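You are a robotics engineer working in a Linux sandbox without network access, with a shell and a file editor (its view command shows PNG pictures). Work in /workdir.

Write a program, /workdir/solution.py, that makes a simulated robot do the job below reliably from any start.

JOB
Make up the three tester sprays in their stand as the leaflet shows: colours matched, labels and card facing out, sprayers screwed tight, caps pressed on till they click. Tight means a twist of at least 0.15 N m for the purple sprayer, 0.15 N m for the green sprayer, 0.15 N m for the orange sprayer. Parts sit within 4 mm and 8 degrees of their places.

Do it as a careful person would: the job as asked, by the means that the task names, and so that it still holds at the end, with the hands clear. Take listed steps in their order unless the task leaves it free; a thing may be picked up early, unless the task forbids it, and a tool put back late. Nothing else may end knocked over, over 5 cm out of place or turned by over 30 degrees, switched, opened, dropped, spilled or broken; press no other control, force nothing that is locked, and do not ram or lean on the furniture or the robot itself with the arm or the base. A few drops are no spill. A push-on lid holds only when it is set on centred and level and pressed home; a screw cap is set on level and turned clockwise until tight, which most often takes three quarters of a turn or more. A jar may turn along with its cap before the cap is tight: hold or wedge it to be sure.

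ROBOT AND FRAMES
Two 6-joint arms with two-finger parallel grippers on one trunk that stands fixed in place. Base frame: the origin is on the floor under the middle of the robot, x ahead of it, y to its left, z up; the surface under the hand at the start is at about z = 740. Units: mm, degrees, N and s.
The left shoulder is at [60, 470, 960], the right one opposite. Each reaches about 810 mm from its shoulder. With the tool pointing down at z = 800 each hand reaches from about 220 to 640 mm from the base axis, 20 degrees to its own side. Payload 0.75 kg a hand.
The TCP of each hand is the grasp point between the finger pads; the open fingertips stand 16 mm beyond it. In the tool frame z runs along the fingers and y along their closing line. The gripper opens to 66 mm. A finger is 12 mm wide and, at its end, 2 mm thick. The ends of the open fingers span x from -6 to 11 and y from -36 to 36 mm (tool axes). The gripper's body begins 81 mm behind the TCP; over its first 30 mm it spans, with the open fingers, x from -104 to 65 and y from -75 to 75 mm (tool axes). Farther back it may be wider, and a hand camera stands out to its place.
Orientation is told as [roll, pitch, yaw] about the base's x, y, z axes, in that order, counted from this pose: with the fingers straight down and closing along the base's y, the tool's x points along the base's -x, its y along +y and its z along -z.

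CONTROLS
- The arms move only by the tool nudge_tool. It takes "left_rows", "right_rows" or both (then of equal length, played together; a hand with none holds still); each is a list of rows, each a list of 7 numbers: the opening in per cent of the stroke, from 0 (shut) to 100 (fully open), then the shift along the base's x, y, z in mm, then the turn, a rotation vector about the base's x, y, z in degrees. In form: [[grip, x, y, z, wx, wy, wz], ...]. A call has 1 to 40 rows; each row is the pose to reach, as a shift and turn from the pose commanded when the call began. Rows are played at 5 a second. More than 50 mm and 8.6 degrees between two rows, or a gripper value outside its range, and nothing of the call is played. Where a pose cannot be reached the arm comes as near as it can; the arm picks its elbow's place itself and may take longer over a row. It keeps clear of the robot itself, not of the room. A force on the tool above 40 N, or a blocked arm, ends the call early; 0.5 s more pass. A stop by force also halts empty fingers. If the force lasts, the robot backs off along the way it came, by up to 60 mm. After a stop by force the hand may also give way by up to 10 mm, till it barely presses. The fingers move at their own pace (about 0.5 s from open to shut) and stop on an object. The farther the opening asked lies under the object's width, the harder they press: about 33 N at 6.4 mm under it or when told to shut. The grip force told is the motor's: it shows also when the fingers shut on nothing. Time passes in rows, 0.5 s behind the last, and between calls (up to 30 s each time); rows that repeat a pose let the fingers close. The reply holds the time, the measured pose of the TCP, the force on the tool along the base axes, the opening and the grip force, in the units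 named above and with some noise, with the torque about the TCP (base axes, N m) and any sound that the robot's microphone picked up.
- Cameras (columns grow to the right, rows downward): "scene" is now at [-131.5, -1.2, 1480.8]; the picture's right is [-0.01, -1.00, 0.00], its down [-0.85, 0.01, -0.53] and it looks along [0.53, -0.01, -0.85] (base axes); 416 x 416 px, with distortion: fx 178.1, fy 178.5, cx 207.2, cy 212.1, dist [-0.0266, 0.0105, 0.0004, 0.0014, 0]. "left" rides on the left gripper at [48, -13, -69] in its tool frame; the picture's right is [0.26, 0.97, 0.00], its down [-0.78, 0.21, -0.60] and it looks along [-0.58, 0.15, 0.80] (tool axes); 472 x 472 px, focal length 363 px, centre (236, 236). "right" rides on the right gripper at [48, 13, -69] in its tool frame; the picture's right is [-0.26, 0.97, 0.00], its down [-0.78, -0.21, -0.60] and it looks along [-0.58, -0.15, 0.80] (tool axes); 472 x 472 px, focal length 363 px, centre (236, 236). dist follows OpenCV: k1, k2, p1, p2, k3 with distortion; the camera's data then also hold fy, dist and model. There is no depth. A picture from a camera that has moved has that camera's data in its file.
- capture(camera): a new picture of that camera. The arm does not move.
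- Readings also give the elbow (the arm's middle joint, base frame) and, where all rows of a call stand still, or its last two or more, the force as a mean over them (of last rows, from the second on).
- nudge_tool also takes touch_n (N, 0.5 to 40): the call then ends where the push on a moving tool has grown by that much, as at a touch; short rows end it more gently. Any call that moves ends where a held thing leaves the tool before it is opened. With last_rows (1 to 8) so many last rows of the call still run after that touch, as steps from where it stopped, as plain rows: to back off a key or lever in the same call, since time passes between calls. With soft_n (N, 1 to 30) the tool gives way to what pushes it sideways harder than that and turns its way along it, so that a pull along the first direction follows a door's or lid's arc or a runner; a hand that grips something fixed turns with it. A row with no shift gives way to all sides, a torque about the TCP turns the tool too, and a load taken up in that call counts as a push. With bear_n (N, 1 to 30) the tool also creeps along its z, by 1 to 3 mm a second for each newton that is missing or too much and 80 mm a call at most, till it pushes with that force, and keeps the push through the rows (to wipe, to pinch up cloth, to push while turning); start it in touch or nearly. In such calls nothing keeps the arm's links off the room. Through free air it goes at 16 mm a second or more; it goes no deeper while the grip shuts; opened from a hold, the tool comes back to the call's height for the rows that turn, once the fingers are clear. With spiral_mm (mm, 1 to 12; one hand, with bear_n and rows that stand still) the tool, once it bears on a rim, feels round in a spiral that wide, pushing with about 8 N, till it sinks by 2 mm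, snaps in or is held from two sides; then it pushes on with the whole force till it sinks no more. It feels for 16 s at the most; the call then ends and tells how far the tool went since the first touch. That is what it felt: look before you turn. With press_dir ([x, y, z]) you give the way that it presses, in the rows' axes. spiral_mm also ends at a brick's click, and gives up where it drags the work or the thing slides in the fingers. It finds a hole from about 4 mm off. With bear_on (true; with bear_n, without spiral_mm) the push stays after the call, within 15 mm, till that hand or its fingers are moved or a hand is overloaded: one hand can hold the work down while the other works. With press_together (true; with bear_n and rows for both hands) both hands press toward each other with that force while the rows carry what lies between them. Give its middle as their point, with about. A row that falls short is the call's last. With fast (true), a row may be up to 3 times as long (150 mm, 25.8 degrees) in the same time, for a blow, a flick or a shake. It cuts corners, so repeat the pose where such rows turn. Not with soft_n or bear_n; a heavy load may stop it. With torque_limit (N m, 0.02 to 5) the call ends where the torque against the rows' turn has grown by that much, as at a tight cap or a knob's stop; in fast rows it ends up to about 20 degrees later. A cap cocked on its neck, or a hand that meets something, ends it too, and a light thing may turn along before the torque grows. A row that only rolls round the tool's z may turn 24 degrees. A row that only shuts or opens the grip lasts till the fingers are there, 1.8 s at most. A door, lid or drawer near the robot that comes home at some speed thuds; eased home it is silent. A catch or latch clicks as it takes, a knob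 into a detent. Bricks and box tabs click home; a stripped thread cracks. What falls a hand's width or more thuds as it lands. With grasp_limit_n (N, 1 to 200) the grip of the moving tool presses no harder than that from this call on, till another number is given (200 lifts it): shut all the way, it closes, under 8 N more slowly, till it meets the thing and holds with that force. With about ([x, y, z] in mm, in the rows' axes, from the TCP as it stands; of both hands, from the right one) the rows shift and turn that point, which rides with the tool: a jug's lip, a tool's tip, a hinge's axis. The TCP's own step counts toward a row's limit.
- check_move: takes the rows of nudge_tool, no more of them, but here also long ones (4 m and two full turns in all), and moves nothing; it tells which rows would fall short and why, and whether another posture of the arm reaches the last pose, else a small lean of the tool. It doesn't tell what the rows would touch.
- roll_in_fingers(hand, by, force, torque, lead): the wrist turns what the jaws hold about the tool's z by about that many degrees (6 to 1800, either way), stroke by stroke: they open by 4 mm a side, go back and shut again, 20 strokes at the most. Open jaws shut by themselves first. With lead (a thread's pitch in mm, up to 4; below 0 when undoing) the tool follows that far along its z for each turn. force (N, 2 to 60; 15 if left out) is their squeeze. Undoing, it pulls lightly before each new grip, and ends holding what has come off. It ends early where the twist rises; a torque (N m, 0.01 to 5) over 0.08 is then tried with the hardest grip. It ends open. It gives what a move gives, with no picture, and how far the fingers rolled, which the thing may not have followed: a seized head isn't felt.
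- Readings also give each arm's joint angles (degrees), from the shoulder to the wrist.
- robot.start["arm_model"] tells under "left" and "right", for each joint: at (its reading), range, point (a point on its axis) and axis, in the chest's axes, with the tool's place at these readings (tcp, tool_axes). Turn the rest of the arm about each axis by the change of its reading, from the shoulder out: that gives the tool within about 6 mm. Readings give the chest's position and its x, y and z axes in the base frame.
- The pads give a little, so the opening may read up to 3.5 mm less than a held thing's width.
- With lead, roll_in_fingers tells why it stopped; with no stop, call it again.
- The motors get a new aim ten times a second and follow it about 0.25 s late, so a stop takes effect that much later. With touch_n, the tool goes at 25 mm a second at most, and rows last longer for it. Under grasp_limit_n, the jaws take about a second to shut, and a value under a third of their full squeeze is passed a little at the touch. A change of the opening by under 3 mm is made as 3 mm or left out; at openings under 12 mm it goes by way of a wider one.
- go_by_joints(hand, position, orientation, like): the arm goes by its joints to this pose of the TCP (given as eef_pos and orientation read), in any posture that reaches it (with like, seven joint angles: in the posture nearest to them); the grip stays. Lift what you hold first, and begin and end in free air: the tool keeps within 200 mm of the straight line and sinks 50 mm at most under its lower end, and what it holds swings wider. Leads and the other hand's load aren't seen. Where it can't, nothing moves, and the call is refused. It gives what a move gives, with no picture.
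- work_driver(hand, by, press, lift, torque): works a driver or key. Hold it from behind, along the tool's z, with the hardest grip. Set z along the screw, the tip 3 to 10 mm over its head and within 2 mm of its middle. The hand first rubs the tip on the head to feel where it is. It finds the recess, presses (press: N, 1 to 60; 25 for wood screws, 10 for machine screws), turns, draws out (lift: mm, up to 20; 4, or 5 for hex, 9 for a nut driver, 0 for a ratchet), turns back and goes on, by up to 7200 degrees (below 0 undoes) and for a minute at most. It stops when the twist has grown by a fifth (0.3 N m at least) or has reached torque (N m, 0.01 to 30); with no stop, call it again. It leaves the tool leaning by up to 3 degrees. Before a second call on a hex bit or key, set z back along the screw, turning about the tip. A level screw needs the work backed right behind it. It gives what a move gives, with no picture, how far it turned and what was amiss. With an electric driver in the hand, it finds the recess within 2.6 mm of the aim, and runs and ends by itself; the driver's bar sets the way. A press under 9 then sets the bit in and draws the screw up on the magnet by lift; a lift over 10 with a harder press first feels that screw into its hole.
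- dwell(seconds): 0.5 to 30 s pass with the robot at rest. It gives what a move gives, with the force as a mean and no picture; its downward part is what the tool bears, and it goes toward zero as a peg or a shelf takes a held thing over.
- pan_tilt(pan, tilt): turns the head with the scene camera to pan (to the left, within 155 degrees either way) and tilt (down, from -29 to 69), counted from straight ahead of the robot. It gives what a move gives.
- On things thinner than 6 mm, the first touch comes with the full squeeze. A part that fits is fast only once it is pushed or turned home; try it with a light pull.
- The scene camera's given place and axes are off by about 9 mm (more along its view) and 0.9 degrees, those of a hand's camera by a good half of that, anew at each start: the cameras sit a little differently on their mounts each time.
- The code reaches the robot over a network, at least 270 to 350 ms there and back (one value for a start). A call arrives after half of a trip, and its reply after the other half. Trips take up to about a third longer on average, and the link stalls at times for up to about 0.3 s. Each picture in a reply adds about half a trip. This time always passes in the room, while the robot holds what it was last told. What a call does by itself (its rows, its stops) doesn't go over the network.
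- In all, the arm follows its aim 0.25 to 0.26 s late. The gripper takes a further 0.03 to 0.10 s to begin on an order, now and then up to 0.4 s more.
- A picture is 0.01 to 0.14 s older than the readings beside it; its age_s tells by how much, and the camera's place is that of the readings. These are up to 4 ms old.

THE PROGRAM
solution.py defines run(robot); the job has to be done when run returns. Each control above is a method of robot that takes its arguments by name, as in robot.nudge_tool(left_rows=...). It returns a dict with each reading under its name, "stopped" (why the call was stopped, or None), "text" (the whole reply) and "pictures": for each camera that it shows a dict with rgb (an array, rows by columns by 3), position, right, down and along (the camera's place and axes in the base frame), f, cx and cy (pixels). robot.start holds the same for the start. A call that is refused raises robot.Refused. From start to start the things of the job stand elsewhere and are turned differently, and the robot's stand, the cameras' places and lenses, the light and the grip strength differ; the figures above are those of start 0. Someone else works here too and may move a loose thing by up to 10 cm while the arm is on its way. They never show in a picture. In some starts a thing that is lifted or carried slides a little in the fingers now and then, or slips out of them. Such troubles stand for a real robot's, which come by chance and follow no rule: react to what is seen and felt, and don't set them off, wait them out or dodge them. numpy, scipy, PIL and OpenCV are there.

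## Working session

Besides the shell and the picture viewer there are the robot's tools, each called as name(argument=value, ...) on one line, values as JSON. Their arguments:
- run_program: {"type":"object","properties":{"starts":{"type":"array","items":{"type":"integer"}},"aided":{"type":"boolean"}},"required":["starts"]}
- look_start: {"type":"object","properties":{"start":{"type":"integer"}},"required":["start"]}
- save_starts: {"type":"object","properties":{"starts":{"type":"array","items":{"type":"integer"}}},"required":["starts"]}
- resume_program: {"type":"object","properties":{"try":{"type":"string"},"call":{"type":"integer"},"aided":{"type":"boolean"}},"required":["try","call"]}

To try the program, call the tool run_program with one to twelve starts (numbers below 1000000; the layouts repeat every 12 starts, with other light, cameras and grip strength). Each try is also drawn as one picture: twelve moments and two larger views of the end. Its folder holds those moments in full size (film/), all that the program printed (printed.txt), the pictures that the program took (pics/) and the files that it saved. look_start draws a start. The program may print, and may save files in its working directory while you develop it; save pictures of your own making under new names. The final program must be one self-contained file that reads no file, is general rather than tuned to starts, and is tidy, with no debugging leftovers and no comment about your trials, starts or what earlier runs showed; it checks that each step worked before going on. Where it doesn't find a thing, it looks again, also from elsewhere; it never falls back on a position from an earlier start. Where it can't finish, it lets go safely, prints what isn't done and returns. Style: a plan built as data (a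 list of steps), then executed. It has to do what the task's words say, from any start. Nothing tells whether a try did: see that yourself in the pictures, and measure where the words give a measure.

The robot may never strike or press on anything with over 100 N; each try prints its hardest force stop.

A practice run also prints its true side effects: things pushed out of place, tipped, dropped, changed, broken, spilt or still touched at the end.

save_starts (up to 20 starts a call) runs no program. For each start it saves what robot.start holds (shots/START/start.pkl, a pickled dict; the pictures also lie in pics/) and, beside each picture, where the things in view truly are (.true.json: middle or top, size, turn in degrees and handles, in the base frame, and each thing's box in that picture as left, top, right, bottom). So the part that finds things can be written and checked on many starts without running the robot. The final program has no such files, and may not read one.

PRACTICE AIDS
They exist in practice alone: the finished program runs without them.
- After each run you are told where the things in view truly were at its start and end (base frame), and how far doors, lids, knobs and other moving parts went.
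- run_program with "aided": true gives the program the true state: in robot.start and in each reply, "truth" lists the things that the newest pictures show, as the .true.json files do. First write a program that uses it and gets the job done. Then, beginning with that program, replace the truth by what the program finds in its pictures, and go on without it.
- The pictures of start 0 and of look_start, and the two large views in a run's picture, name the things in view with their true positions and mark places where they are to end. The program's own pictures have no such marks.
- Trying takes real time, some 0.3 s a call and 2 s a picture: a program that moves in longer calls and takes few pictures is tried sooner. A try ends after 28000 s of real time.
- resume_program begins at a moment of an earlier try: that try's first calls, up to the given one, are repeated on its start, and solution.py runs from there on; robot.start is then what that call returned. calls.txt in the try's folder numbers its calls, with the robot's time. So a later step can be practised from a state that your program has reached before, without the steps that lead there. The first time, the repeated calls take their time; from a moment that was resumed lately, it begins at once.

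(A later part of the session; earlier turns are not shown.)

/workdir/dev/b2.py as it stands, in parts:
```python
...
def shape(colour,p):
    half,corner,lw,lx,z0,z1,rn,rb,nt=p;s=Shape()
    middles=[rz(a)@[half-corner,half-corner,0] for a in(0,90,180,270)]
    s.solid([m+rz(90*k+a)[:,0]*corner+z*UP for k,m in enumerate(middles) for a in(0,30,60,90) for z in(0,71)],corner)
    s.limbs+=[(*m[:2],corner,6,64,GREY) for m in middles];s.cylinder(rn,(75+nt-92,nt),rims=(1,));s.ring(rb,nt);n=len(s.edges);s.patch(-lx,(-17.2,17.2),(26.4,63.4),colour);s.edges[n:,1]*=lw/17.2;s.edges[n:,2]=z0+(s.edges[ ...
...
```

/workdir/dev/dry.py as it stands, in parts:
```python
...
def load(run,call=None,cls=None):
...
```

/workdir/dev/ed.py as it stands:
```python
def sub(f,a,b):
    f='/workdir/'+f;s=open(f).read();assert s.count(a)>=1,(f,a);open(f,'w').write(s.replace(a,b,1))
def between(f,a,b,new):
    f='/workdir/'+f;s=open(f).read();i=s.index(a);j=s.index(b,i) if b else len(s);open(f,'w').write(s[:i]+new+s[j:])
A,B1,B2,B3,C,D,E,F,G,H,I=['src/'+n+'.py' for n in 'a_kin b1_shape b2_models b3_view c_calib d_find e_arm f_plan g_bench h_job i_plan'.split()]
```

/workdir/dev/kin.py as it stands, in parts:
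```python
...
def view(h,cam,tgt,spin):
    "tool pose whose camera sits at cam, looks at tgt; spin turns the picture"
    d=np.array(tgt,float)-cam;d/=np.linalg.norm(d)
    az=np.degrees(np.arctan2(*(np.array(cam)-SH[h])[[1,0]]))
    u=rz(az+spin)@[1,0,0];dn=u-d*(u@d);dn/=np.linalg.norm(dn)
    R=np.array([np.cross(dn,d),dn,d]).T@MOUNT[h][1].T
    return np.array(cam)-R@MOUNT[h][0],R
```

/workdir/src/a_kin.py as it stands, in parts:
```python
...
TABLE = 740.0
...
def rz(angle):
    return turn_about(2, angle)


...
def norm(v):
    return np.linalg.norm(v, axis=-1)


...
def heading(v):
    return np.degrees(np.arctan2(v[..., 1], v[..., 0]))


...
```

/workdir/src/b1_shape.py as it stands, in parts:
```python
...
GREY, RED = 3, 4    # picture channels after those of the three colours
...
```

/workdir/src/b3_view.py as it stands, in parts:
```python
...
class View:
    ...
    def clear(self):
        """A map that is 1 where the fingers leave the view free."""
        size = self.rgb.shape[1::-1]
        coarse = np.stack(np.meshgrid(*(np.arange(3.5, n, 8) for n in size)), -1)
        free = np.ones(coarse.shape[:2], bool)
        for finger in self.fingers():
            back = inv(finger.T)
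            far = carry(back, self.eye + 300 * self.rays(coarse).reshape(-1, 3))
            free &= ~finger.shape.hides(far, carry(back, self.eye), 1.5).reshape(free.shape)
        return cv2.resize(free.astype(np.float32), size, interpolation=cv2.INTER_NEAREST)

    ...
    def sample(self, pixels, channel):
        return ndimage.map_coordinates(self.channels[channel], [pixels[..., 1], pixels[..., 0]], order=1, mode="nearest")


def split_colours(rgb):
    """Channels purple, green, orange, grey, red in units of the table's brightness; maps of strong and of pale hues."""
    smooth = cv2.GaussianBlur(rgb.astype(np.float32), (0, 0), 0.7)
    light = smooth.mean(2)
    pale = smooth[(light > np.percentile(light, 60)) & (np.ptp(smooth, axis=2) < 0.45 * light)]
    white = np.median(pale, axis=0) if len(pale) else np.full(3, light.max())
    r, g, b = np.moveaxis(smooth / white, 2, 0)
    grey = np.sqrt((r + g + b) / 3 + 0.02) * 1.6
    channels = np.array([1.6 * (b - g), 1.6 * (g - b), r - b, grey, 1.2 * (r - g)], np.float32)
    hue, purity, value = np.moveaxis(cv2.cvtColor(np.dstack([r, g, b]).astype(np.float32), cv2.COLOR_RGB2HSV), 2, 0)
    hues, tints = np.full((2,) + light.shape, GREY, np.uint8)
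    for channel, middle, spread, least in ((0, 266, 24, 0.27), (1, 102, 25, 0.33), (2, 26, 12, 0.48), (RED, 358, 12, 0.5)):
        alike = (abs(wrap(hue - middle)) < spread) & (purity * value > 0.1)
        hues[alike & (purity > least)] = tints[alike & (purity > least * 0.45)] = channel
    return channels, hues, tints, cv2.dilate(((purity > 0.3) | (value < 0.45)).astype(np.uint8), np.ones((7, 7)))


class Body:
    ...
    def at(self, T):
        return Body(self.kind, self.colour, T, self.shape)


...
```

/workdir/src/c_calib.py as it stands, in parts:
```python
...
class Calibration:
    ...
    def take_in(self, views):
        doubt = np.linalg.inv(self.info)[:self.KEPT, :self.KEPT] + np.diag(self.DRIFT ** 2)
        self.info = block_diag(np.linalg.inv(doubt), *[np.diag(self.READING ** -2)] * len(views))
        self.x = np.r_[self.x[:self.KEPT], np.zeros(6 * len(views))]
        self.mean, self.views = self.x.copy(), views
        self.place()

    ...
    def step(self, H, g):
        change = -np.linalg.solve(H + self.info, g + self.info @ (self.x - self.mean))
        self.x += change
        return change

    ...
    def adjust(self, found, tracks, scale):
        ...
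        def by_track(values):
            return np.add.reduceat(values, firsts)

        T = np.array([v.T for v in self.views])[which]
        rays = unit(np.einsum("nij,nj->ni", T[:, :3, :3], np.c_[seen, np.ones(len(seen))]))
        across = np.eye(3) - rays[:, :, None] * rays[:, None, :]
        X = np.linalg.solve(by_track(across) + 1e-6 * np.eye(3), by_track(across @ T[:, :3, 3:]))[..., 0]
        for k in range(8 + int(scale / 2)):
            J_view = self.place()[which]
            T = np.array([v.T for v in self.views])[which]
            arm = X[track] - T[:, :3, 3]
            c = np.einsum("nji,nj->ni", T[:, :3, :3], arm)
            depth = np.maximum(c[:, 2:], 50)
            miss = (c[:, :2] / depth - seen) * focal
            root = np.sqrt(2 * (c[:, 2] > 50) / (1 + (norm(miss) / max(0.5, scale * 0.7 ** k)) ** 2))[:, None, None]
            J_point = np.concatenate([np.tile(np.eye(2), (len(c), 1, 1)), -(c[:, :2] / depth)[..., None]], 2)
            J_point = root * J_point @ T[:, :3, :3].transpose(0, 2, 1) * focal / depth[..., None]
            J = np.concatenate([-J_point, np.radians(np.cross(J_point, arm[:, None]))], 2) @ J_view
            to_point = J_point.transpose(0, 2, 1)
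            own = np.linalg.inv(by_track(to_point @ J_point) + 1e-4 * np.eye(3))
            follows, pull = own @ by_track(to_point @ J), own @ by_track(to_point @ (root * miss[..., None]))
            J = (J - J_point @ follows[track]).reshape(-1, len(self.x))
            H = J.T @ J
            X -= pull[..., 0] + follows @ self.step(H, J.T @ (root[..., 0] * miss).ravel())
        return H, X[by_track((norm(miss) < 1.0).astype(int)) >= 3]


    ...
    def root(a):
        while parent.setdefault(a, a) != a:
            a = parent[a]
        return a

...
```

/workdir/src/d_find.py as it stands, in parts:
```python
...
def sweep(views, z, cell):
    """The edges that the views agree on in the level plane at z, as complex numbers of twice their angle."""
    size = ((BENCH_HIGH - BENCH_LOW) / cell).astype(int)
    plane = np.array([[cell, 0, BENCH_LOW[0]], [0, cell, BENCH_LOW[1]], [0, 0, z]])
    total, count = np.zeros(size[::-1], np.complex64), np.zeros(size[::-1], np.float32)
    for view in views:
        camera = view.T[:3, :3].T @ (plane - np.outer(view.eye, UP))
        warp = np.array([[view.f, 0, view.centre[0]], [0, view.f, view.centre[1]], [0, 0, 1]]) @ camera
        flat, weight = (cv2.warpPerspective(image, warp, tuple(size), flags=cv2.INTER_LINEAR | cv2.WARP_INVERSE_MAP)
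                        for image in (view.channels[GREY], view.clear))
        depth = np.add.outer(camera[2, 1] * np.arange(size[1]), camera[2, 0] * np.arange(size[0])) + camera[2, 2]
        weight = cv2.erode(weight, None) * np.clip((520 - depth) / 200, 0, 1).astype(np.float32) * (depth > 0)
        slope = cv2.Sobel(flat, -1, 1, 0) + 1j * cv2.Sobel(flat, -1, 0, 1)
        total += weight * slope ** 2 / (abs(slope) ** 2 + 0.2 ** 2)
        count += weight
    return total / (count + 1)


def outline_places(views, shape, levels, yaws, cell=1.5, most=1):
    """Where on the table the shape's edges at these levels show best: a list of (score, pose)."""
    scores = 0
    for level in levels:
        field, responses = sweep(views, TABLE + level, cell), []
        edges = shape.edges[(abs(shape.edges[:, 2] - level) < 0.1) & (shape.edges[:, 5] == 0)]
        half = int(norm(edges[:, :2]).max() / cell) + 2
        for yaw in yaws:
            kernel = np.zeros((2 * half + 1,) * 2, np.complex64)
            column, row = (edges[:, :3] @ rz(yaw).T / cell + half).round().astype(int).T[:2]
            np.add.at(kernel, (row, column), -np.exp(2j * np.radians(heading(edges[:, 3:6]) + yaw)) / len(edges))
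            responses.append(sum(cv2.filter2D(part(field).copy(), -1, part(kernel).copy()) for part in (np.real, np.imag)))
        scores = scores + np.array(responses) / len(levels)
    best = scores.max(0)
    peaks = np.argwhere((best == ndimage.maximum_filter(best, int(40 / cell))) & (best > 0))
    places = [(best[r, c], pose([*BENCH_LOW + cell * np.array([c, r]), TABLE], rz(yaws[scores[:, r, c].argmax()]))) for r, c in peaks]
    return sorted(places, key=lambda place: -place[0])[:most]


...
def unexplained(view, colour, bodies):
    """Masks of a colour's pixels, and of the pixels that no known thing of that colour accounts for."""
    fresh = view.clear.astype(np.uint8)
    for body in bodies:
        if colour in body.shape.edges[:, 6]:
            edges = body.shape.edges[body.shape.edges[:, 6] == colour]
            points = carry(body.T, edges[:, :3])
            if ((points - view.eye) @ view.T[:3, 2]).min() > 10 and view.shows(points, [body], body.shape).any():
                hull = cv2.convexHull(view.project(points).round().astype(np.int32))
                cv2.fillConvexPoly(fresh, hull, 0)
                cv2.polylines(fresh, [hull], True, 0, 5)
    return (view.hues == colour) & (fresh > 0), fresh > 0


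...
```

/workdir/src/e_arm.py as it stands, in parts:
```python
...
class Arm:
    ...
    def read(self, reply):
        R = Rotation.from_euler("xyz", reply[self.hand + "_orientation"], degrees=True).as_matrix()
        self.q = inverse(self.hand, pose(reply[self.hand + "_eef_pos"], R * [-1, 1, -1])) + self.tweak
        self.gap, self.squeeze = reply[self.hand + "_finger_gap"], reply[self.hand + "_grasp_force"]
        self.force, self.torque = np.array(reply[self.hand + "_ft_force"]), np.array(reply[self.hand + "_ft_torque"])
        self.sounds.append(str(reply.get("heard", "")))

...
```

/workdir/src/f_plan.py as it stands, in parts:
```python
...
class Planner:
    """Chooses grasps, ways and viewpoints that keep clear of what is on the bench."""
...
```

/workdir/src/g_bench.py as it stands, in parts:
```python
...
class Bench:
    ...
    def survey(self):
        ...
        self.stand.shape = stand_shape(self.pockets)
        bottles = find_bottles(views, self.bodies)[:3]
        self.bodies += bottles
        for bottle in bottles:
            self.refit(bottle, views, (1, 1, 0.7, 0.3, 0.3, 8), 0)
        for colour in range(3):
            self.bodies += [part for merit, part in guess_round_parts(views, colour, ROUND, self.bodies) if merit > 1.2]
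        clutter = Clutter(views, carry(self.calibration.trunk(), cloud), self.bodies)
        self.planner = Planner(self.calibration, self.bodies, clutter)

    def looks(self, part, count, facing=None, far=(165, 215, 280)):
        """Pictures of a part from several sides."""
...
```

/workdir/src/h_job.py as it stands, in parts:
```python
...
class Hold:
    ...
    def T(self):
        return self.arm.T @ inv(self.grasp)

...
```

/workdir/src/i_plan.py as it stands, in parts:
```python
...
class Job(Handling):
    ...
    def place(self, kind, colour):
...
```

```bash
cd /workdir && grep -n "\.clear\b\|\.channels\|calibration.views\|\.views\b" src/*.py | grep -v "^src/c_calib" ; cat > t.py <<'EOF'
exec(open('dev/ed.py').read())
sub(B3,'''        return cv2.resize(free.astype(np.float32), size, interpolation=cv2.INTER_NEAREST)''','''        return cv2.resize(free.astype(np.uint8), size, interpolation=cv2.INTER_NEAREST)''')
sub(B3,'''        return ndimage.map_coordinates(self.channels[channel], [pixels[..., 1], pixels[..., 0]], order=1, mode="nearest")''',
'''        return ndimage.map_coordinates(self.channels[channel], [pixels[..., 1], pixels[..., 0]], float, 1, "nearest") / 1000''')
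sub(B3,'''in units of the table's brightness''','''in thousandths of the table's brightness''')
sub(B3,'''    channels = np.array([1.6 * (b - g), 1.6 * (g - b), r - b, grey, 1.2 * (r - g)], np.float32)''','''    channels = (1000 * np.array([1.6 * (b - g), 1.6 * (g - b), r - b, grey, 1.2 * (r - g)])).astype(np.int16)''')
sub(D,'''for image in (view.channels[GREY], view.clear))''','''for image in (view.channels[GREY] / np.float32(1000), view.clear.astype(np.float32)))''')
sub(D,'fresh = view.clear.astype(np.uint8)','fresh = view.clear.copy()')
between(D,'    scores = 0\n    for level in levels:','    peaks = np.argwhere','''    fields, best, turns = [sweep(views, TABLE + level, cell) for level in levels], 0, 0
    for yaw in yaws:
        score = 0
        for level, field in zip(levels, fields):
            edges = shape.edges[(abs(shape.edges[:, 2] - level) < 0.1) & (shape.edges[:, 5] == 0)]
            half = int(norm(edges[:, :2]).max() / cell) + 2
            kernel = np.zeros((2 * half + 1,) * 2, np.complex64)
            column, row = (edges[:, :3] @ rz(yaw).T / cell + half).round().astype(int).T[:2]
            np.add.at(kernel, (row, column), -np.exp(2j * np.radians(heading(edges[:, 3:6]) + yaw)) / len(edges))
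            score += sum(cv2.filter2D(part(field).copy(), -1, part(kernel).copy()) for part in (np.real, np.imag))
        best, turns = np.maximum(best, score / len(levels)), np.where(score / len(levels) > best, yaw, turns)
''')
sub(D,'rz(yaws[scores[:, r, c].argmax()])','rz(turns[r, c])')
sub(C,'''            J_view = self.place()[which]
''','''            J_views = self.place()
''')
sub(C,'''            J = np.concatenate([-J_point, np.radians(np.cross(J_point, arm[:, None]))], 2) @ J_view
''','''            J_camera = np.concatenate([-J_point, np.radians(np.cross(J_point, arm[:, None]))], 2)
            J = np.zeros((len(c), 2, len(self.x)))
            for i, J_view in enumerate(J_views):
                J[which == i] = J_camera[which == i] @ J_view
''')
sub(C,'''            J = (J - J_point @ follows[track]).reshape(-1, len(self.x))
            H = J.T @ J
            X -= pull[..., 0] + follows @ self.step(H, J.T @ (root[..., 0] * miss).ravel())
''','''            J, follows, coupling = J.reshape(-1, len(self.x)), follows.reshape(-1, len(self.x)), coupling.reshape(-1, len(self.x))
            H = J.T @ J - coupling.T @ follows
            change = self.step(H, J.T @ (root[..., 0] * miss).ravel() - coupling.T @ pull.ravel())
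            X -= pull[..., 0] + (follows @ change).reshape(-1, 3)
''')
sub(C,'''            follows, pull = own @ by_track(to_point @ J), own @ by_track(to_point @ (root * miss[..., None]))
''','''            follows, pull = own @ coupling, own @ by_track(to_point @ (root * miss[..., None]))
''')
sub(C,'''            J = np.zeros((len(c), 2, len(self.x)))
            for i, J_view in enumerate(J_views):
                J[which == i] = J_camera[which == i] @ J_view
            to_point = J_point.transpose(0, 2, 1)
''','''            to_point = J_point.transpose(0, 2, 1)
            J, coupling = np.zeros((len(c), 2, len(self.x))), np.zeros((len(X), 3, len(self.x)))
            for i, J_view in enumerate(J_views):
                rows = which == i
                J[rows] = J_camera[rows] @ J_view
                coupling[track[rows]] += to_point[rows] @ J[rows]
''')
sub(G,'''        self.planner = Planner(self.calibration, self.bodies, clutter)
''','''        self.planner = Planner(self.calibration, self.bodies, clutter)
        self.calibration.take_in([])
''')
EOF
cat > dev/cmp.py <<'EOF'
exec(open('/workdir/dev/mem.py').read().split("for a in j.arms")[0])
pickle.dump((j.calibration.x[:30],[(str(b),b.T) for b in j.bodies],j.planner.clutter.field),open(sys.argv[2],'wb'))
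EOF
python3 dev/cmp.py 018_start72 /tmp/a.pkl >/dev/null; python3 t.py && python3 dev/cmp.py 018_start72 /tmp/b.pkl && python3 -c "
import pickle,numpy as np
a,b=[pickle.load(open(f'/tmp/{k}.pkl','rb')) for k in 'ab']
print(abs(a[0]-b[0]).max(),[(n,m,round(abs(S-T)[:3,3].max(),2)) for (n,S),(m,T) in zip(a[1],b[1])],abs(a[2]-b[2]).max())"
```

```text
src/b3_view.py:14:        self.channels, self.hues, self.tints, self.bold = split_colours(self.rgb)
src/b3_view.py:63:        return ndimage.map_coordinates(self.channels[channel], [pixels[..., 1], pixels[..., 0]], order=1, mode="nearest")
src/d_find.py:20:                        for image in (view.channels[GREY], view.clear))
src/d_find.py:90:    fresh = view.clear.astype(np.uint8)
src/d_find.py:274:            pixels, bare = view.project(cells), view.clear.copy()
src/d_find.py:279:            framed += view.pick(view.clear, pixels)
src/g_bench.py:72:        self.bodies.clear()
start (86, 86)
tour                   2.3s rss,peak (214, 215)
link_features          1.8s rss,peak (230, 257)
adjust                 0.9s rss,peak (223, 244)
link_features          1.0s rss,peak (233, 233)
adjust                 0.5s rss,peak (240, 261)
from_edges             1.7s rss,peak (242, 242)
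find_fixture           1.2s rss,peak (243, 243)
find_fixture           1.3s rss,peak (243, 243)
find_card              7.2s rss,peak (245, 245)
read_pockets           0.0s rss,peak (245, 245)
find_bottles           2.7s rss,peak (249, 273)
guess_round_parts      4.0s rss,peak (252, 252)
guess_round_parts      2.6s rss,peak (253, 253)
guess_round_parts      7.3s rss,peak (253, 253)
__init__               0.5s rss,peak (271, 299)
after (271, 271) ['stand', 'high rack', 'low rack', 'foot', 'card', 'purple bottle', 'green bottle', 'orange bottle', 'purple cap', 'purple cartridge', 'purple sprayer', 'green cap', 'green sprayer', 'green cartridge', 'orange cap', 'orange cartridge', 'orange sprayer']
0.008699738327144768 [('stand', 'stand', np.float64(0.01)), ('high rack', 'high rack', np.float64(0.01)), ('low rack', 'low rack', np.float64(0.01)), ('foot', 'foot', np.float64(0.01)), ('card', 'card', np.float64(0.01)), ('purple bottle', 'purple bottle', np.float64(0.01)), ('green bottle', 'green bottle', np.float64(0.01)), ('orange bottle', 'orange bottle', np.float64(0.02)), ('purple cap', 'purple cap', np.float64(0.0)), ('purple cartridge', 'purple cartridge', np.float64(0.01)), ('purple sprayer', 'purple sprayer', np.float64(0.01)), ('green cap', 'green cap', np.float64(0.0)), ('green sprayer', 'green sprayer', np.float64(0.01)), ('green cartridge', 'green cartridge', np.float64(0.0)), ('orange cap', 'orange cap', np.float64(0.01)), ('orange cartridge', 'orange cartridge', np.float64(0.01)), ('orange sprayer', 'orange sprayer', np.float64(0.49))] 10.0
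```

run_program(starts=[72,73,74,75,76,77,78,79,80,81,82,83], aided=true)

```text
start 72: the program ran to its end; ended at 1854 s after 1003 calls; force stops 0; side effects: none; picture: runs/019_start72/film.png
truly, at the start (base frame, mm): lavender tester bottle middle [491.0, 128.0, 786.0], turned -134.0 degrees; purple scent cartridge middle [634.0, -178.0, 762.0], turned -17.0 degrees; lime tester bottle middle [613.0, 231.0, 786.0], turned 11.0 degrees; green scent cartridge middle [434.0, -248.0, 762.0], turned 145.0 degrees; sandal tester bottle middle [399.0, 222.0, 786.0], turned 84.0 degrees; orange scent cartridge middle [649.0, 50.0, 762.0], turned -148.0 degrees; tester card middle [449.0, -60.0, 772.0], turned -90.0 degrees; purple sprayer middle [381.0, -147.0, 756.0], turned -90.0 degrees; purple spray cap middle [428.0, 46.0, 752.0], turned -85.0 degrees; green sprayer middle [506.0, -419.0, 756.0], turned 109.0 degrees; green spray cap middle [332.0, 37.0, 752.0], turned 60.0 degrees; orange sprayer middle [481.0, -164.0, 756.0], turned -145.0 degrees; orange spray cap middle [311.0, -34.0, 752.0], turned -178.0 degrees; trial floor cleaner bottle middle [465.0, 360.0, 813.0], turned -55.0 degrees; trial bathroom cleaner bottle middle [545.0, 360.0, 813.0], turned 80.0 degrees
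truly, at the end (base frame, mm): lavender tester bottle middle [549.0, 15.0, 792.0], turned -90.0 degrees; lime tester bottle middle [551.0, -60.0, 792.0], turned -89.0 degrees; sandal tester bottle middle [549.0, -136.0, 792.0], turned -90.0 degrees; tester card middle [601.0, -59.0, 852.0], turned -90.0 degrees; purple sprayer middle [549.0, 15.0, 819.0], turned 3.0 degrees; purple spray cap middle [549.0, 15.0, 863.0], turned -113.0 degrees; green sprayer middle [551.0, -60.0, 819.0], turned -4.0 degrees; green spray cap middle [551.0, -60.0, 863.0], turned 44.0 degrees; orange sprayer middle [549.0, -136.0, 819.0], turned 13.0 degrees; orange spray cap middle [549.0, -136.0, 863.0], turned 149.0 degrees; trial floor cleaner bottle middle [465.0, 360.0, 813.0], turned -55.0 degrees; trial toilet cleaner price card middle [452.0, 492.0, 770.0], turned -90.0 degrees; trial floor cleaner price card middle [452.0, 584.0, 770.0], turned -90.0 degrees; trial bathroom cleaner bottle middle [545.0, 360.0, 813.0], turned 80.0 degrees; trial bathroom cleaner price card middle [452.0, 676.0, 770.0], turned -90.0 degrees; trial toilet cleaner bottle middle [630.0, 356.0, 815.0], turned -115.0 degrees
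UNDONE [] setbacks 0

start 73: the program ran to its end; ended at 9423 s after 3719 calls; force stops 1, the hardest at 40 N; side effects: none; picture: runs/019_start73/film.png
truly, at the start (base frame, mm): lavender tester bottle middle [610.0, 178.0, 786.0], turned -99.0 degrees; purple scent cartridge middle [389.0, 5.0, 762.0], turned 111.0 degrees; lime tester bottle middle [452.0, 224.0, 786.0], turned -125.0 degrees; green scent cartridge middle [332.0, -119.0, 762.0], turned -30.0 degrees; sandal tester bottle middle [529.0, 141.0, 786.0], turned -134.0 degrees; orange scent cartridge middle [611.0, -398.0, 762.0], turned 72.0 degrees; tester card middle [449.0, -60.0, 772.0], turned -90.0 degrees; purple sprayer middle [641.0, -269.0, 756.0], turned 26.0 degrees; purple spray cap middle [455.0, -150.0, 752.0], turned 111.0 degrees; green sprayer middle [498.0, -386.0, 756.0], turned 143.0 degrees; green spray cap middle [685.0, 229.0, 752.0], turned -114.0 degrees; orange sprayer middle [564.0, -76.0, 783.0], turned 83.0 degrees; orange spray cap middle [444.0, -204.0, 752.0], turned -27.0 degrees; trial floor cleaner bottle middle [465.0, 360.0, 813.0], turned -55.0 degrees; trial bathroom cleaner bottle middle [545.0, 360.0, 813.0], turned 80.0 degrees
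truly, at the end (base frame, mm): lavender tester bottle middle [551.0, 14.0, 792.0], turned -90.0 degrees; lime tester bottle middle [435.0, 309.0, 760.0], turned 82.0 degrees; green scent cartridge middle [332.0, -119.0, 762.0], turned -30.0 degrees; sandal tester bottle middle [550.0, -135.0, 792.0], turned -90.0 degrees; tester card middle [602.0, -61.0, 852.0], turned -90.0 degrees; purple sprayer middle [551.0, 14.0, 819.0], turned -38.0 degrees; purple spray cap middle [551.0, 14.0, 863.0], turned 59.0 degrees; green sprayer middle [498.0, -386.0, 756.0], turned 143.0 degrees; green spray cap middle [685.0, 229.0, 752.0], turned -114.0 degrees; orange sprayer middle [550.0, -135.0, 819.0], turned -104.0 degrees; orange spray cap middle [550.0, -135.0, 863.0], turned 1.0 degrees; trial floor cleaner bottle middle [465.0, 360.0, 813.0], turned -55.0 degrees; trial toilet cleaner price card middle [452.0, 492.0, 770.0], turned -90.0 degrees; trial floor cleaner price card middle [452.0, 584.0, 770.0], turned -90.0 degrees; trial bathroom cleaner bottle middle [545.0, 360.0, 813.0], turned 80.0 degrees; trial bathroom cleaner price card middle [452.0, 676.0, 770.0], turned -90.0 degrees
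UNDONE ['the green bottle is not in its pocket with the label out', 'the green cartridge is not in its bottle', 'the green sprayer is not screwed tight', 'the green cap is not pressed on', 'the green bottle is not seen in its place at the end', 'the green cap is not seen in its place at the end'] setbacks 32

start 74: the program ran to its end; ended at 10470 s after 3964 calls; force stops 0; side effects: none; picture: runs/019_start74/film.png
truly, at the start (base frame, mm): lavender tester bottle middle [520.0, 157.0, 786.0], turned 71.0 degrees; purple scent cartridge middle [404.0, -147.0, 762.0], turned 154.0 degrees; lime tester bottle middle [604.0, 134.0, 786.0], turned 86.0 degrees; green scent cartridge middle [656.0, -155.0, 762.0], turned 81.0 degrees; sandal tester bottle middle [417.0, 142.0, 786.0], turned 108.0 degrees; orange scent cartridge middle [510.0, -390.0, 762.0], turned -168.0 degrees; tester card middle [449.0, -60.0, 772.0], turned -90.0 degrees; purple sprayer middle [478.0, -201.0, 756.0], turned 148.0 degrees; purple spray cap middle [360.0, -40.0, 752.0], turned 103.0 degrees; green sprayer middle [675.0, -352.0, 756.0], turned -125.0 degrees; green spray cap middle [493.0, 57.0, 752.0], turned 172.0 degrees; orange sprayer middle [360.0, -95.0, 756.0], turned 179.0 degrees; orange spray cap middle [372.0, 45.0, 752.0], turned -164.0 degrees; trial floor cleaner bottle middle [465.0, 360.0, 813.0], turned -55.0 degrees; trial bathroom cleaner bottle middle [545.0, 360.0, 813.0], turned 80.0 degrees
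truly, at the end (base frame, mm): lavender tester bottle middle [550.0, 15.0, 792.0], turned -89.0 degrees; lime tester bottle middle [474.0, 61.0, 760.0], turned -25.0 degrees; sandal tester bottle middle [549.0, -136.0, 792.0], turned -90.0 degrees; tester card middle [600.0, -58.0, 852.0], turned -90.0 degrees; purple sprayer middle [550.0, 15.0, 819.0], turned 4.0 degrees; purple spray cap middle [550.0, 15.0, 863.0], turned 143.0 degrees; green sprayer middle [675.0, -352.0, 756.0], turned -125.0 degrees; orange sprayer middle [549.0, -136.0, 819.0], turned -10.0 degrees; orange spray cap middle [549.0, -136.0, 863.0], turned 113.0 degrees; trial floor cleaner bottle middle [465.0, 360.0, 813.0], turned -55.0 degrees; trial toilet cleaner price card middle [452.0, 492.0, 770.0], turned -90.0 degrees; trial floor cleaner price card middle [452.0, 584.0, 770.0], turned -90.0 degrees; trial bathroom cleaner bottle middle [545.0, 360.0, 813.0], turned 80.0 degrees; trial bathroom cleaner price card middle [452.0, 676.0, 770.0], turned -90.0 degrees; trial toilet cleaner bottle middle [630.0, 356.0, 815.0], turned -115.0 degrees
UNDONE ['the green bottle is not in its pocket with the label out', 'the green cartridge is not in its bottle', 'the green sprayer is not screwed tight', 'the green cap is not pressed on', 'the green bottle is not seen in its place at the end', 'the green cap is not seen in its place at the end'] setbacks 31

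start 75: the program ran to its end; ended at 1879 s after 1009 calls; force stops 0; side effects: none; picture: runs/019_start75/film.png
truly, at the start (base frame, mm): lavender tester bottle middle [304.0, -175.0, 786.0], turned -141.0 degrees; purple scent cartridge middle [488.0, 48.0, 762.0], turned -64.0 degrees; lime tester bottle middle [603.0, 7.0, 786.0], turned 102.0 degrees; green scent cartridge middle [620.0, -270.0, 762.0], turned -64.0 degrees; sandal tester bottle middle [326.0, -46.0, 786.0], turned 67.0 degrees; orange scent cartridge middle [301.0, -273.0, 762.0], turned -111.0 degrees; tester card middle [399.0, -110.0, 772.0], turned -90.0 degrees; purple sprayer middle [416.0, -231.0, 756.0], turned -16.0 degrees; purple spray cap middle [579.0, 101.0, 752.0], turned 89.0 degrees; green sprayer middle [666.0, -175.0, 776.0], turned 136.0 degrees; green spray cap middle [405.0, 25.0, 752.0], turned 118.0 degrees; orange sprayer middle [601.0, -142.0, 756.0], turned 153.0 degrees; orange spray cap middle [395.0, 112.0, 752.0], turned 129.0 degrees; trial floor cleaner bottle middle [415.0, 310.0, 813.0], turned -55.0 degrees; trial bathroom cleaner bottle middle [495.0, 310.0, 813.0], turned 80.0 degrees
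truly, at the end (base frame, mm): lavender tester bottle middle [501.0, -36.0, 792.0], turned -90.0 degrees; lime tester bottle middle [501.0, -110.0, 792.0], turned -90.0 degrees; sandal tester bottle middle [499.0, -184.0, 792.0], turned -90.0 degrees; tester card middle [551.0, -111.0, 852.0], turned -90.0 degrees; purple spray cap middle [501.0, -36.0, 863.0], turned 79.0 degrees; green sprayer middle [501.0, -110.0, 819.0], turned -28.0 degrees; green spray cap middle [501.0, -110.0, 863.0], turned 99.0 degrees; orange sprayer middle [499.0, -184.0, 819.0], turned -103.0 degrees; orange spray cap middle [499.0, -184.0, 863.0], turned 153.0 degrees; trial toilet cleaner price card middle [402.0, 442.0, 770.0], turned -90.0 degrees; trial floor cleaner price card middle [402.0, 534.0, 770.0], turned -90.0 degrees; trial floor cleaner bottle middle [415.0, 310.0, 813.0], turned -55.0 degrees; trial bathroom cleaner price card middle [402.0, 626.0, 770.0], turned -90.0 degrees; trial bathroom cleaner bottle middle [495.0, 310.0, 813.0], turned 80.0 degrees; trial disinfectant price card middle [404.0, 718.0, 770.0], turned -90.0 degrees; trial toilet cleaner bottle middle [580.0, 306.0, 815.0], turned -115.0 degrees
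UNDONE [] setbacks 0

start 76: the program ran to its end; ended at 7756 s after 3300 calls; force stops 2, the hardest at 40 N; side effects: none; picture: runs/019_start76/film.png
truly, at the start (base frame, mm): lavender tester bottle middle [473.0, 133.0, 786.0], turned -168.0 degrees; purple scent cartridge middle [319.0, -49.0, 762.0], turned -128.0 degrees; lime tester bottle middle [694.0, 225.0, 786.0], turned -108.0 degrees; green scent cartridge middle [600.0, -317.0, 762.0], turned 22.0 degrees; sandal tester bottle middle [581.0, 72.0, 786.0], turned 106.0 degrees; orange scent cartridge middle [572.0, -197.0, 749.0], turned -97.0 degrees; tester card middle [399.0, -60.0, 772.0], turned -90.0 degrees; purple sprayer middle [399.0, -155.0, 756.0], turned -2.0 degrees; purple spray cap middle [326.0, 43.0, 752.0], turned -103.0 degrees; green sprayer middle [518.0, -206.0, 760.0], turned -37.0 degrees; green spray cap middle [461.0, 225.0, 752.0], turned 156.0 degrees; orange sprayer middle [484.0, -23.0, 781.0], turned 90.0 degrees; orange spray cap middle [514.0, 242.0, 752.0], turned 163.0 degrees; trial floor cleaner bottle middle [415.0, 360.0, 813.0], turned -55.0 degrees; trial bathroom cleaner bottle middle [495.0, 360.0, 813.0], turned 80.0 degrees; trial toilet cleaner bottle middle [580.0, 356.0, 815.0], turned -115.0 degrees
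truly, at the end (base frame, mm): lavender tester bottle middle [501.0, 15.0, 792.0], turned -90.0 degrees; lime tester bottle middle [500.0, -59.0, 792.0], turned -90.0 degrees; sandal tester bottle middle [501.0, -135.0, 792.0], turned -90.0 degrees; tester card middle [551.0, -59.0, 852.0], turned -90.0 degrees; purple sprayer middle [501.0, 15.0, 819.0], turned -32.0 degrees; purple spray cap middle [501.0, 15.0, 863.0], turned -87.0 degrees; green sprayer middle [500.0, -59.0, 819.0], turned 58.0 degrees; green spray cap middle [461.0, 225.0, 752.0], turned 156.0 degrees; orange sprayer middle [501.0, -135.0, 819.0], turned -131.0 degrees; orange spray cap middle [514.0, 242.0, 752.0], turned 163.0 degrees; trial floor cleaner bottle middle [415.0, 360.0, 813.0], turned -55.0 degrees; trial toilet cleaner price card middle [402.0, 492.0, 770.0], turned -90.0 degrees; trial floor cleaner price card middle [402.0, 584.0, 770.0], turned -90.0 degrees; trial bathroom cleaner bottle middle [495.0, 360.0, 813.0], turned 80.0 degrees; trial bathroom cleaner price card middle [402.0, 676.0, 770.0], turned -90.0 degrees; trial toilet cleaner bottle middle [580.0, 356.0, 815.0], turned -115.0 degrees
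UNDONE ['the green sprayer is not screwed tight', 'the orange sprayer is not screwed tight', 'the green cap is not pressed on', 'the orange cap is not pressed on', 'the green cap is not seen in its place at the end', 'the orange cap is not seen in its place at the end'] setbacks 31

start 77: the program ran to its end; ended at 2027 s after 1056 calls; force stops 0; side effects: none; picture: runs/019_start77/film.png
truly, at the start (base frame, mm): lavender tester bottle middle [360.0, -48.0, 786.0], turned 97.0 degrees; purple scent cartridge middle [450.0, -151.0, 762.0], turned 91.0 degrees; lime tester bottle middle [683.0, 261.0, 786.0], turned -129.0 degrees; green scent cartridge middle [580.0, -204.0, 749.0], turned 166.0 degrees; sandal tester bottle middle [512.0, 101.0, 786.0], turned -86.0 degrees; orange scent cartridge middle [612.0, 92.0, 762.0], turned -60.0 degrees; tester card middle [449.0, -60.0, 772.0], turned -90.0 degrees; purple sprayer middle [354.0, -219.0, 756.0], turned 32.0 degrees; purple spray cap middle [545.0, 186.0, 752.0], turned 142.0 degrees; green sprayer middle [586.0, -352.0, 793.0], turned 170.0 degrees; green spray cap middle [482.0, 229.0, 752.0], turned 112.0 degrees; orange sprayer middle [381.0, -333.0, 756.0], turned -56.0 degrees; orange spray cap middle [459.0, 128.0, 752.0], turned -179.0 degrees
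truly, at the end (base frame, mm): lavender tester bottle middle [550.0, 14.0, 792.0], turned -89.0 degrees; lime tester bottle middle [551.0, -61.0, 792.0], turned -91.0 degrees; sandal tester bottle middle [549.0, -134.0, 792.0], turned -90.0 degrees; tester card middle [600.0, -60.0, 852.0], turned -90.0 degrees; purple sprayer middle [550.0, 14.0, 819.0], turned -1.0 degrees; purple spray cap middle [550.0, 14.0, 863.0], turned 101.0 degrees; green sprayer middle [551.0, -61.0, 819.0], turned 4.0 degrees; green spray cap middle [551.0, -61.0, 863.0], turned 47.0 degrees; orange sprayer middle [549.0, -134.0, 819.0], turned 60.0 degrees; orange spray cap middle [549.0, -134.0, 863.0], turned 135.0 degrees; trial floor cleaner bottle middle [465.0, 360.0, 813.0], turned -55.0 degrees; trial toilet cleaner price card middle [452.0, 492.0, 770.0], turned -90.0 degrees; trial floor cleaner price card middle [452.0, 584.0, 770.0], turned -90.0 degrees; trial bathroom cleaner bottle middle [545.0, 360.0, 813.0], turned 80.0 degrees; trial bathroom cleaner price card middle [452.0, 676.0, 770.0], turned -90.0 degrees; trial toilet cleaner bottle middle [630.0, 356.0, 815.0], turned -115.0 degrees
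UNDONE [] setbacks 0

start 78: the program ran to its end; ended at 2038 s after 1071 calls; force stops 0; side effects: none; picture: runs/019_start78/film.png
truly, at the start (base frame, mm): lavender tester bottle middle [381.0, 191.0, 786.0], turned 25.0 degrees; purple scent cartridge middle [585.0, -221.0, 762.0], turned 88.0 degrees; lime tester bottle middle [762.0, 279.0, 786.0], turned 96.0 degrees; green scent cartridge middle [498.0, -126.0, 762.0], turned 38.0 degrees; sandal tester bottle middle [530.0, 173.0, 786.0], turned -146.0 degrees; orange scent cartridge middle [416.0, -163.0, 762.0], turned 42.0 degrees; tester card middle [449.0, -60.0, 772.0], turned -90.0 degrees; purple sprayer middle [650.0, -117.0, 756.0], turned -90.0 degrees; purple spray cap middle [424.0, 72.0, 752.0], turned 37.0 degrees; green sprayer middle [408.0, -320.0, 756.0], turned -102.0 degrees; green spray cap middle [353.0, -99.0, 752.0], turned -156.0 degrees; orange sprayer middle [348.0, -41.0, 756.0], turned -8.0 degrees; orange spray cap middle [478.0, 258.0, 752.0], turned 7.0 degrees; trial floor cleaner bottle middle [465.0, 360.0, 813.0], turned -55.0 degrees; trial bathroom cleaner bottle middle [545.0, 360.0, 813.0], turned 80.0 degrees
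truly, at the end (base frame, mm): lavender tester bottle middle [549.0, 14.0, 792.0], turned -90.0 degrees; lime tester bottle middle [550.0, -59.0, 792.0], turned -90.0 degrees; sandal tester bottle middle [551.0, -134.0, 792.0], turned -90.0 degrees; tester card middle [601.0, -60.0, 852.0], turned -90.0 degrees; purple sprayer middle [549.0, 14.0, 819.0], turned -55.0 degrees; purple spray cap middle [549.0, 14.0, 863.0], turned 9.0 degrees; green sprayer middle [550.0, -59.0, 819.0], turned -17.0 degrees; green spray cap middle [550.0, -59.0, 863.0], turned -112.0 degrees; orange sprayer middle [551.0, -134.0, 819.0], turned -24.0 degrees; orange spray cap middle [551.0, -134.0, 863.0], turned -73.0 degrees; trial floor cleaner bottle middle [465.0, 360.0, 813.0], turned -55.0 degrees; trial toilet cleaner price card middle [452.0, 492.0, 770.0], turned -90.0 degrees; trial floor cleaner price card middle [452.0, 584.0, 770.0], turned -90.0 degrees; trial bathroom cleaner bottle middle [545.0, 360.0, 813.0], turned 80.0 degrees; trial bathroom cleaner price card middle [452.0, 676.0, 770.0], turned -90.0 degrees; trial toilet cleaner bottle middle [630.0, 356.0, 815.0], turned -115.0 degrees
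UNDONE [] setbacks 0

start 79: the program ran to its end; ended at 8994 s after 3380 calls; force stops 1, the hardest at 41 N; side effects: none; picture: runs/019_start79/film.png
truly, at the start (base frame, mm): lavender tester bottle middle [369.0, 46.0, 786.0], turned -32.0 degrees; purple scent cartridge middle [394.0, -193.0, 762.0], turned 143.0 degrees; lime tester bottle middle [639.0, -10.0, 786.0], turned 17.0 degrees; green scent cartridge middle [476.0, -400.0, 762.0], turned -148.0 degrees; sandal tester bottle middle [528.0, 124.0, 786.0], turned -5.0 degrees; orange scent cartridge middle [659.0, -439.0, 762.0], turned -54.0 degrees; tester card middle [449.0, -60.0, 772.0], turned -90.0 degrees; purple sprayer middle [391.0, -367.0, 756.0], turned 91.0 degrees; purple spray cap middle [508.0, 260.0, 752.0], turned 11.0 degrees; green sprayer middle [306.0, -221.0, 756.0], turned -42.0 degrees; green spray cap middle [498.0, -157.0, 752.0], turned 163.0 degrees; orange sprayer middle [442.0, -302.0, 756.0], turned -78.0 degrees; orange spray cap middle [658.0, 222.0, 752.0], turned 68.0 degrees; trial floor cleaner bottle middle [465.0, 360.0, 813.0], turned -55.0 degrees; trial bathroom cleaner bottle middle [545.0, 360.0, 813.0], turned 80.0 degrees; trial toilet cleaner bottle middle [630.0, 356.0, 815.0], turned -115.0 degrees
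truly, at the end (base frame, mm): lavender tester bottle middle [551.0, 14.0, 792.0], turned -89.0 degrees; lime tester bottle middle [550.0, -59.0, 792.0], turned -90.0 degrees; sandal tester bottle middle [281.0, 102.0, 760.0], turned 50.0 degrees; orange scent cartridge middle [659.0, -439.0, 762.0], turned -54.0 degrees; tester card middle [602.0, -59.0, 852.0], turned -90.0 degrees; purple sprayer middle [551.0, 14.0, 819.0], turned -81.0 degrees; purple spray cap middle [551.0, 14.0, 863.0], turned -46.0 degrees; green sprayer middle [550.0, -59.0, 819.0], turned 75.0 degrees; green spray cap middle [550.0, -59.0, 863.0], turned 176.0 degrees; orange sprayer middle [442.0, -302.0, 756.0], turned -78.0 degrees; orange spray cap middle [658.0, 222.0, 752.0], turned 68.0 degrees; trial floor cleaner bottle middle [465.0, 360.0, 813.0], turned -55.0 degrees; trial toilet cleaner price card middle [452.0, 492.0, 770.0], turned -90.0 degrees; trial floor cleaner price card middle [452.0, 584.0, 770.0], turned -90.0 degrees; trial bathroom cleaner bottle middle [545.0, 360.0, 813.0], turned 80.0 degrees; trial bathroom cleaner price card middle [452.0, 676.0, 770.0], turned -90.0 degrees
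UNDONE ['the orange bottle is not in its pocket with the label out', 'the orange cartridge is not in its bottle', 'the orange sprayer is not screwed tight', 'the orange cap is not pressed on', 'the orange bottle is not seen in its place at the end', 'the orange cap is not seen in its place at the end'] setbacks 30

start 80: the program ran to its end; ended at 1990 s after 1036 calls; force stops 0; side effects: none; picture: runs/019_start80/film.png
truly, at the start (base frame, mm): lavender tester bottle middle [444.0, 36.0, 786.0], turned 50.0 degrees; purple scent cartridge middle [595.0, -115.0, 762.0], turned 96.0 degrees; lime tester bottle middle [677.0, 45.0, 786.0], turned -15.0 degrees; green scent cartridge middle [386.0, -333.0, 762.0], turned 26.0 degrees; sandal tester bottle middle [562.0, 97.0, 786.0], turned -100.0 degrees; orange scent cartridge middle [444.0, -255.0, 762.0], turned 127.0 degrees; tester card middle [399.0, -210.0, 772.0], turned -90.0 degrees; purple sprayer middle [590.0, -373.0, 756.0], turned -13.0 degrees; purple spray cap middle [278.0, -222.0, 752.0], turned -167.0 degrees; green sprayer middle [582.0, -330.0, 756.0], turned -18.0 degrees; green spray cap middle [359.0, -104.0, 752.0], turned 67.0 degrees; orange sprayer middle [478.0, -351.0, 756.0], turned -28.0 degrees; orange spray cap middle [291.0, -150.0, 752.0], turned 0.0 degrees; trial floor cleaner bottle middle [415.0, 210.0, 813.0], turned -55.0 degrees; trial bathroom cleaner bottle middle [495.0, 210.0, 813.0], turned 80.0 degrees; trial toilet cleaner bottle middle [580.0, 206.0, 815.0], turned -115.0 degrees
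truly, at the end (base frame, mm): lavender tester bottle middle [499.0, -134.0, 792.0], turned -90.0 degrees; lime tester bottle middle [501.0, -211.0, 792.0], turned -90.0 degrees; sandal tester bottle middle [499.0, -284.0, 792.0], turned -90.0 degrees; tester card middle [551.0, -210.0, 852.0], turned -90.0 degrees; purple sprayer middle [499.0, -134.0, 819.0], turned -12.0 degrees; purple spray cap middle [499.0, -134.0, 863.0], turned -163.0 degrees; green sprayer middle [501.0, -211.0, 819.0], turned -25.0 degrees; green spray cap middle [501.0, -211.0, 863.0], turned 52.0 degrees; orange sprayer middle [499.0, -284.0, 819.0], turned 82.0 degrees; orange spray cap middle [500.0, -284.0, 864.0], turned -30.0 degrees; trial floor cleaner price card middle [402.0, 434.0, 770.0], turned -90.0 degrees; trial bathroom cleaner price card middle [402.0, 526.0, 770.0], turned -90.0 degrees; trial toilet cleaner price card middle [402.0, 342.0, 770.0], turned -90.0 degrees; trial disinfectant price card middle [404.0, 618.0, 770.0], turned -90.0 degrees; trial floor cleaner bottle middle [415.0, 210.0, 813.0], turned -55.0 degrees; trial disinfectant bottle middle [410.0, 745.0, 806.0], turned 40.0 degrees
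UNDONE [] setbacks 1

start 81: the program ran to its end; ended at 9574 s after 3593 calls; force stops 11, the hardest at 43 N; side effects: none; picture: runs/019_start81/film.png
truly, at the start (base frame, mm): lavender tester bottle middle [321.0, 213.0, 786.0], turned 33.0 degrees; purple scent cartridge middle [526.0, -186.0, 749.0], turned 96.0 degrees; lime tester bottle middle [624.0, 130.0, 786.0], turned 51.0 degrees; sandal tester bottle middle [347.0, 46.0, 786.0], turned 126.0 degrees; orange scent cartridge middle [401.0, -280.0, 762.0], turned 113.0 degrees; tester card middle [449.0, -60.0, 772.0], turned -90.0 degrees; purple sprayer middle [642.0, -176.0, 756.0], turned -68.0 degrees; purple spray cap middle [518.0, 187.0, 752.0], turned -179.0 degrees; green sprayer middle [408.0, -145.0, 756.0], turned 67.0 degrees; green spray cap middle [511.0, 132.0, 752.0], turned -11.0 degrees; orange sprayer middle [677.0, -332.0, 756.0], turned -147.0 degrees; orange spray cap middle [448.0, 52.0, 752.0], turned -131.0 degrees; trial floor cleaner bottle middle [465.0, 360.0, 813.0], turned -55.0 degrees; trial bathroom cleaner bottle middle [545.0, 360.0, 813.0], turned 80.0 degrees; trial toilet cleaner bottle middle [630.0, 356.0, 815.0], turned -115.0 degrees
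truly, at the end (base frame, mm): lavender tester bottle middle [550.0, 15.0, 792.0], turned -89.0 degrees; lime tester bottle middle [551.0, -61.0, 792.0], turned -90.0 degrees; sandal tester bottle middle [406.0, -5.0, 760.0], turned -15.0 degrees; orange scent cartridge middle [401.0, -280.0, 762.0], turned 113.0 degrees; tester card middle [601.0, -58.0, 852.0], turned -90.0 degrees; purple sprayer middle [550.0, 15.0, 819.0], turned -13.0 degrees; purple spray cap middle [550.0, 15.0, 863.0], turned -145.0 degrees; green sprayer middle [551.0, -61.0, 819.0], turned 71.0 degrees; green spray cap middle [551.0, -61.0, 863.0], turned -57.0 degrees; orange sprayer middle [677.0, -332.0, 756.0], turned -147.0 degrees; orange spray cap middle [448.0, 52.0, 752.0], turned -131.0 degrees; trial floor cleaner bottle middle [465.0, 360.0, 813.0], turned -55.0 degrees; trial toilet cleaner price card middle [452.0, 492.0, 770.0], turned -90.0 degrees; trial floor cleaner price card middle [452.0, 584.0, 770.0], turned -90.0 degrees; trial bathroom cleaner bottle middle [545.0, 360.0, 813.0], turned 80.0 degrees; trial bathroom cleaner price card middle [452.0, 676.0, 770.0], turned -90.0 degrees
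UNDONE ['the orange bottle is not in its pocket with the label out', 'the orange cartridge is not in its bottle', 'the orange sprayer is not screwed tight', 'the orange cap is not pressed on', 'the orange bottle is not seen in its place at the end', 'the orange cap is not seen in its place at the end'] setbacks 31

start 82: the program ran to its end; ended at 1774 s after 942 calls; force stops 0; side effects: none; picture: runs/019_start82/film.png
truly, at the start (base frame, mm): lavender tester bottle middle [516.0, 216.0, 786.0], turned -34.0 degrees; purple scent cartridge middle [588.0, -397.0, 762.0], turned -92.0 degrees; lime tester bottle middle [506.0, 123.0, 786.0], turned 4.0 degrees; green scent cartridge middle [426.0, -418.0, 762.0], turned 90.0 degrees; sandal tester bottle middle [327.0, 126.0, 786.0], turned -37.0 degrees; orange scent cartridge middle [476.0, -374.0, 762.0], turned -112.0 degrees; tester card middle [399.0, -60.0, 772.0], turned -90.0 degrees; purple sprayer middle [486.0, -194.0, 756.0], turned 175.0 degrees; purple spray cap middle [439.0, -114.0, 752.0], turned 145.0 degrees; green sprayer middle [391.0, -267.0, 756.0], turned -79.0 degrees; green spray cap middle [342.0, 16.0, 752.0], turned -104.0 degrees; orange sprayer middle [305.0, -180.0, 756.0], turned -178.0 degrees; orange spray cap middle [391.0, 211.0, 752.0], turned -177.0 degrees; trial floor cleaner bottle middle [415.0, 360.0, 813.0], turned -55.0 degrees; trial bathroom cleaner bottle middle [495.0, 360.0, 813.0], turned 80.0 degrees; tester leaflet middle [714.0, -3.0, 873.0], turned -102.0 degrees
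truly, at the end (base frame, mm): lavender tester bottle middle [500.0, 16.0, 792.0], turned -90.0 degrees; lime tester bottle middle [501.0, -61.0, 792.0], turned -90.0 degrees; sandal tester bottle middle [500.0, -135.0, 792.0], turned -89.0 degrees; tester card middle [551.0, -59.0, 852.0], turned -90.0 degrees; purple sprayer middle [500.0, 16.0, 819.0], turned 10.0 degrees; purple spray cap middle [500.0, 16.0, 863.0], turned -153.0 degrees; green sprayer middle [501.0, -61.0, 819.0], turned 23.0 degrees; green spray cap middle [501.0, -61.0, 863.0], turned -112.0 degrees; orange sprayer middle [500.0, -135.0, 819.0], turned 5.0 degrees; orange spray cap middle [500.0, -135.0, 863.0], turned 90.0 degrees; trial floor cleaner bottle middle [415.0, 360.0, 813.0], turned -55.0 degrees; trial toilet cleaner price card middle [402.0, 492.0, 770.0], turned -90.0 degrees; trial floor cleaner price card middle [402.0, 584.0, 770.0], turned -90.0 degrees; trial bathroom cleaner bottle middle [495.0, 360.0, 813.0], turned 80.0 degrees; trial bathroom cleaner price card middle [402.0, 676.0, 770.0], turned -90.0 degrees; trial toilet cleaner bottle middle [580.0, 356.0, 815.0], turned -115.0 degrees
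UNDONE [] setbacks 0

start 83: the program ran to its end; ended at 2349 s after 1138 calls; force stops 0; side effects: none; picture: runs/019_start83/film.png
truly, at the start (base frame, mm): lavender tester bottle middle [501.0, 169.0, 786.0], turned -169.0 degrees; purple scent cartridge middle [613.0, -364.0, 762.0], turned 170.0 degrees; lime tester bottle middle [544.0, 102.0, 786.0], turned -78.0 degrees; green scent cartridge middle [368.0, -270.0, 762.0], turned -115.0 degrees; sandal tester bottle middle [362.0, 68.0, 786.0], turned -142.0 degrees; orange scent cartridge middle [608.0, -169.0, 762.0], turned 3.0 degrees; tester card middle [399.0, -160.0, 772.0], turned -90.0 degrees; purple sprayer middle [482.0, -547.0, 756.0], turned 0.0 degrees; purple spray cap middle [553.0, 3.0, 752.0], turned -148.0 degrees; green sprayer middle [515.0, -316.0, 759.0], turned -112.0 degrees; green spray cap middle [608.0, -115.0, 752.0], turned -55.0 degrees; orange sprayer middle [280.0, -175.0, 756.0], turned 78.0 degrees; orange spray cap middle [612.0, 142.0, 752.0], turned -108.0 degrees; trial floor cleaner bottle middle [415.0, 260.0, 813.0], turned -55.0 degrees; trial bathroom cleaner bottle middle [495.0, 260.0, 813.0], turned 80.0 degrees; trial toilet cleaner bottle middle [580.0, 256.0, 815.0], turned -115.0 degrees
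truly, at the end (base frame, mm): lavender tester bottle middle [499.0, -86.0, 792.0], turned -90.0 degrees; lime tester bottle middle [500.0, -159.0, 792.0], turned -90.0 degrees; sandal tester bottle middle [500.0, -235.0, 792.0], turned -90.0 degrees; tester card middle [551.0, -160.0, 852.0], turned -90.0 degrees; purple sprayer middle [499.0, -86.0, 819.0], turned -13.0 degrees; purple spray cap middle [499.0, -86.0, 863.0], turned -148.0 degrees; green sprayer middle [500.0, -159.0, 819.0], turned -97.0 degrees; green spray cap middle [500.0, -159.0, 863.0], turned -41.0 degrees; orange sprayer middle [500.0, -235.0, 819.0], turned 70.0 degrees; orange spray cap middle [678.0, 156.0, 752.0], turned -109.0 degrees; trial floor cleaner price card middle [402.0, 484.0, 770.0], turned -90.0 degrees; trial toilet cleaner price card middle [402.0, 392.0, 770.0], turned -90.0 degrees; trial bathroom cleaner price card middle [402.0, 576.0, 770.0], turned -90.0 degrees; trial floor cleaner bottle middle [415.0, 260.0, 813.0], turned -55.0 degrees; trial disinfectant price card middle [404.0, 668.0, 770.0], turned -90.0 degrees; trial bathroom cleaner bottle middle [495.0, 260.0, 813.0], turned 80.0 degrees
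UNDONE ['the orange cap is not pressed on', 'the orange cap is not seen in its place at the end'] setbacks 11
```

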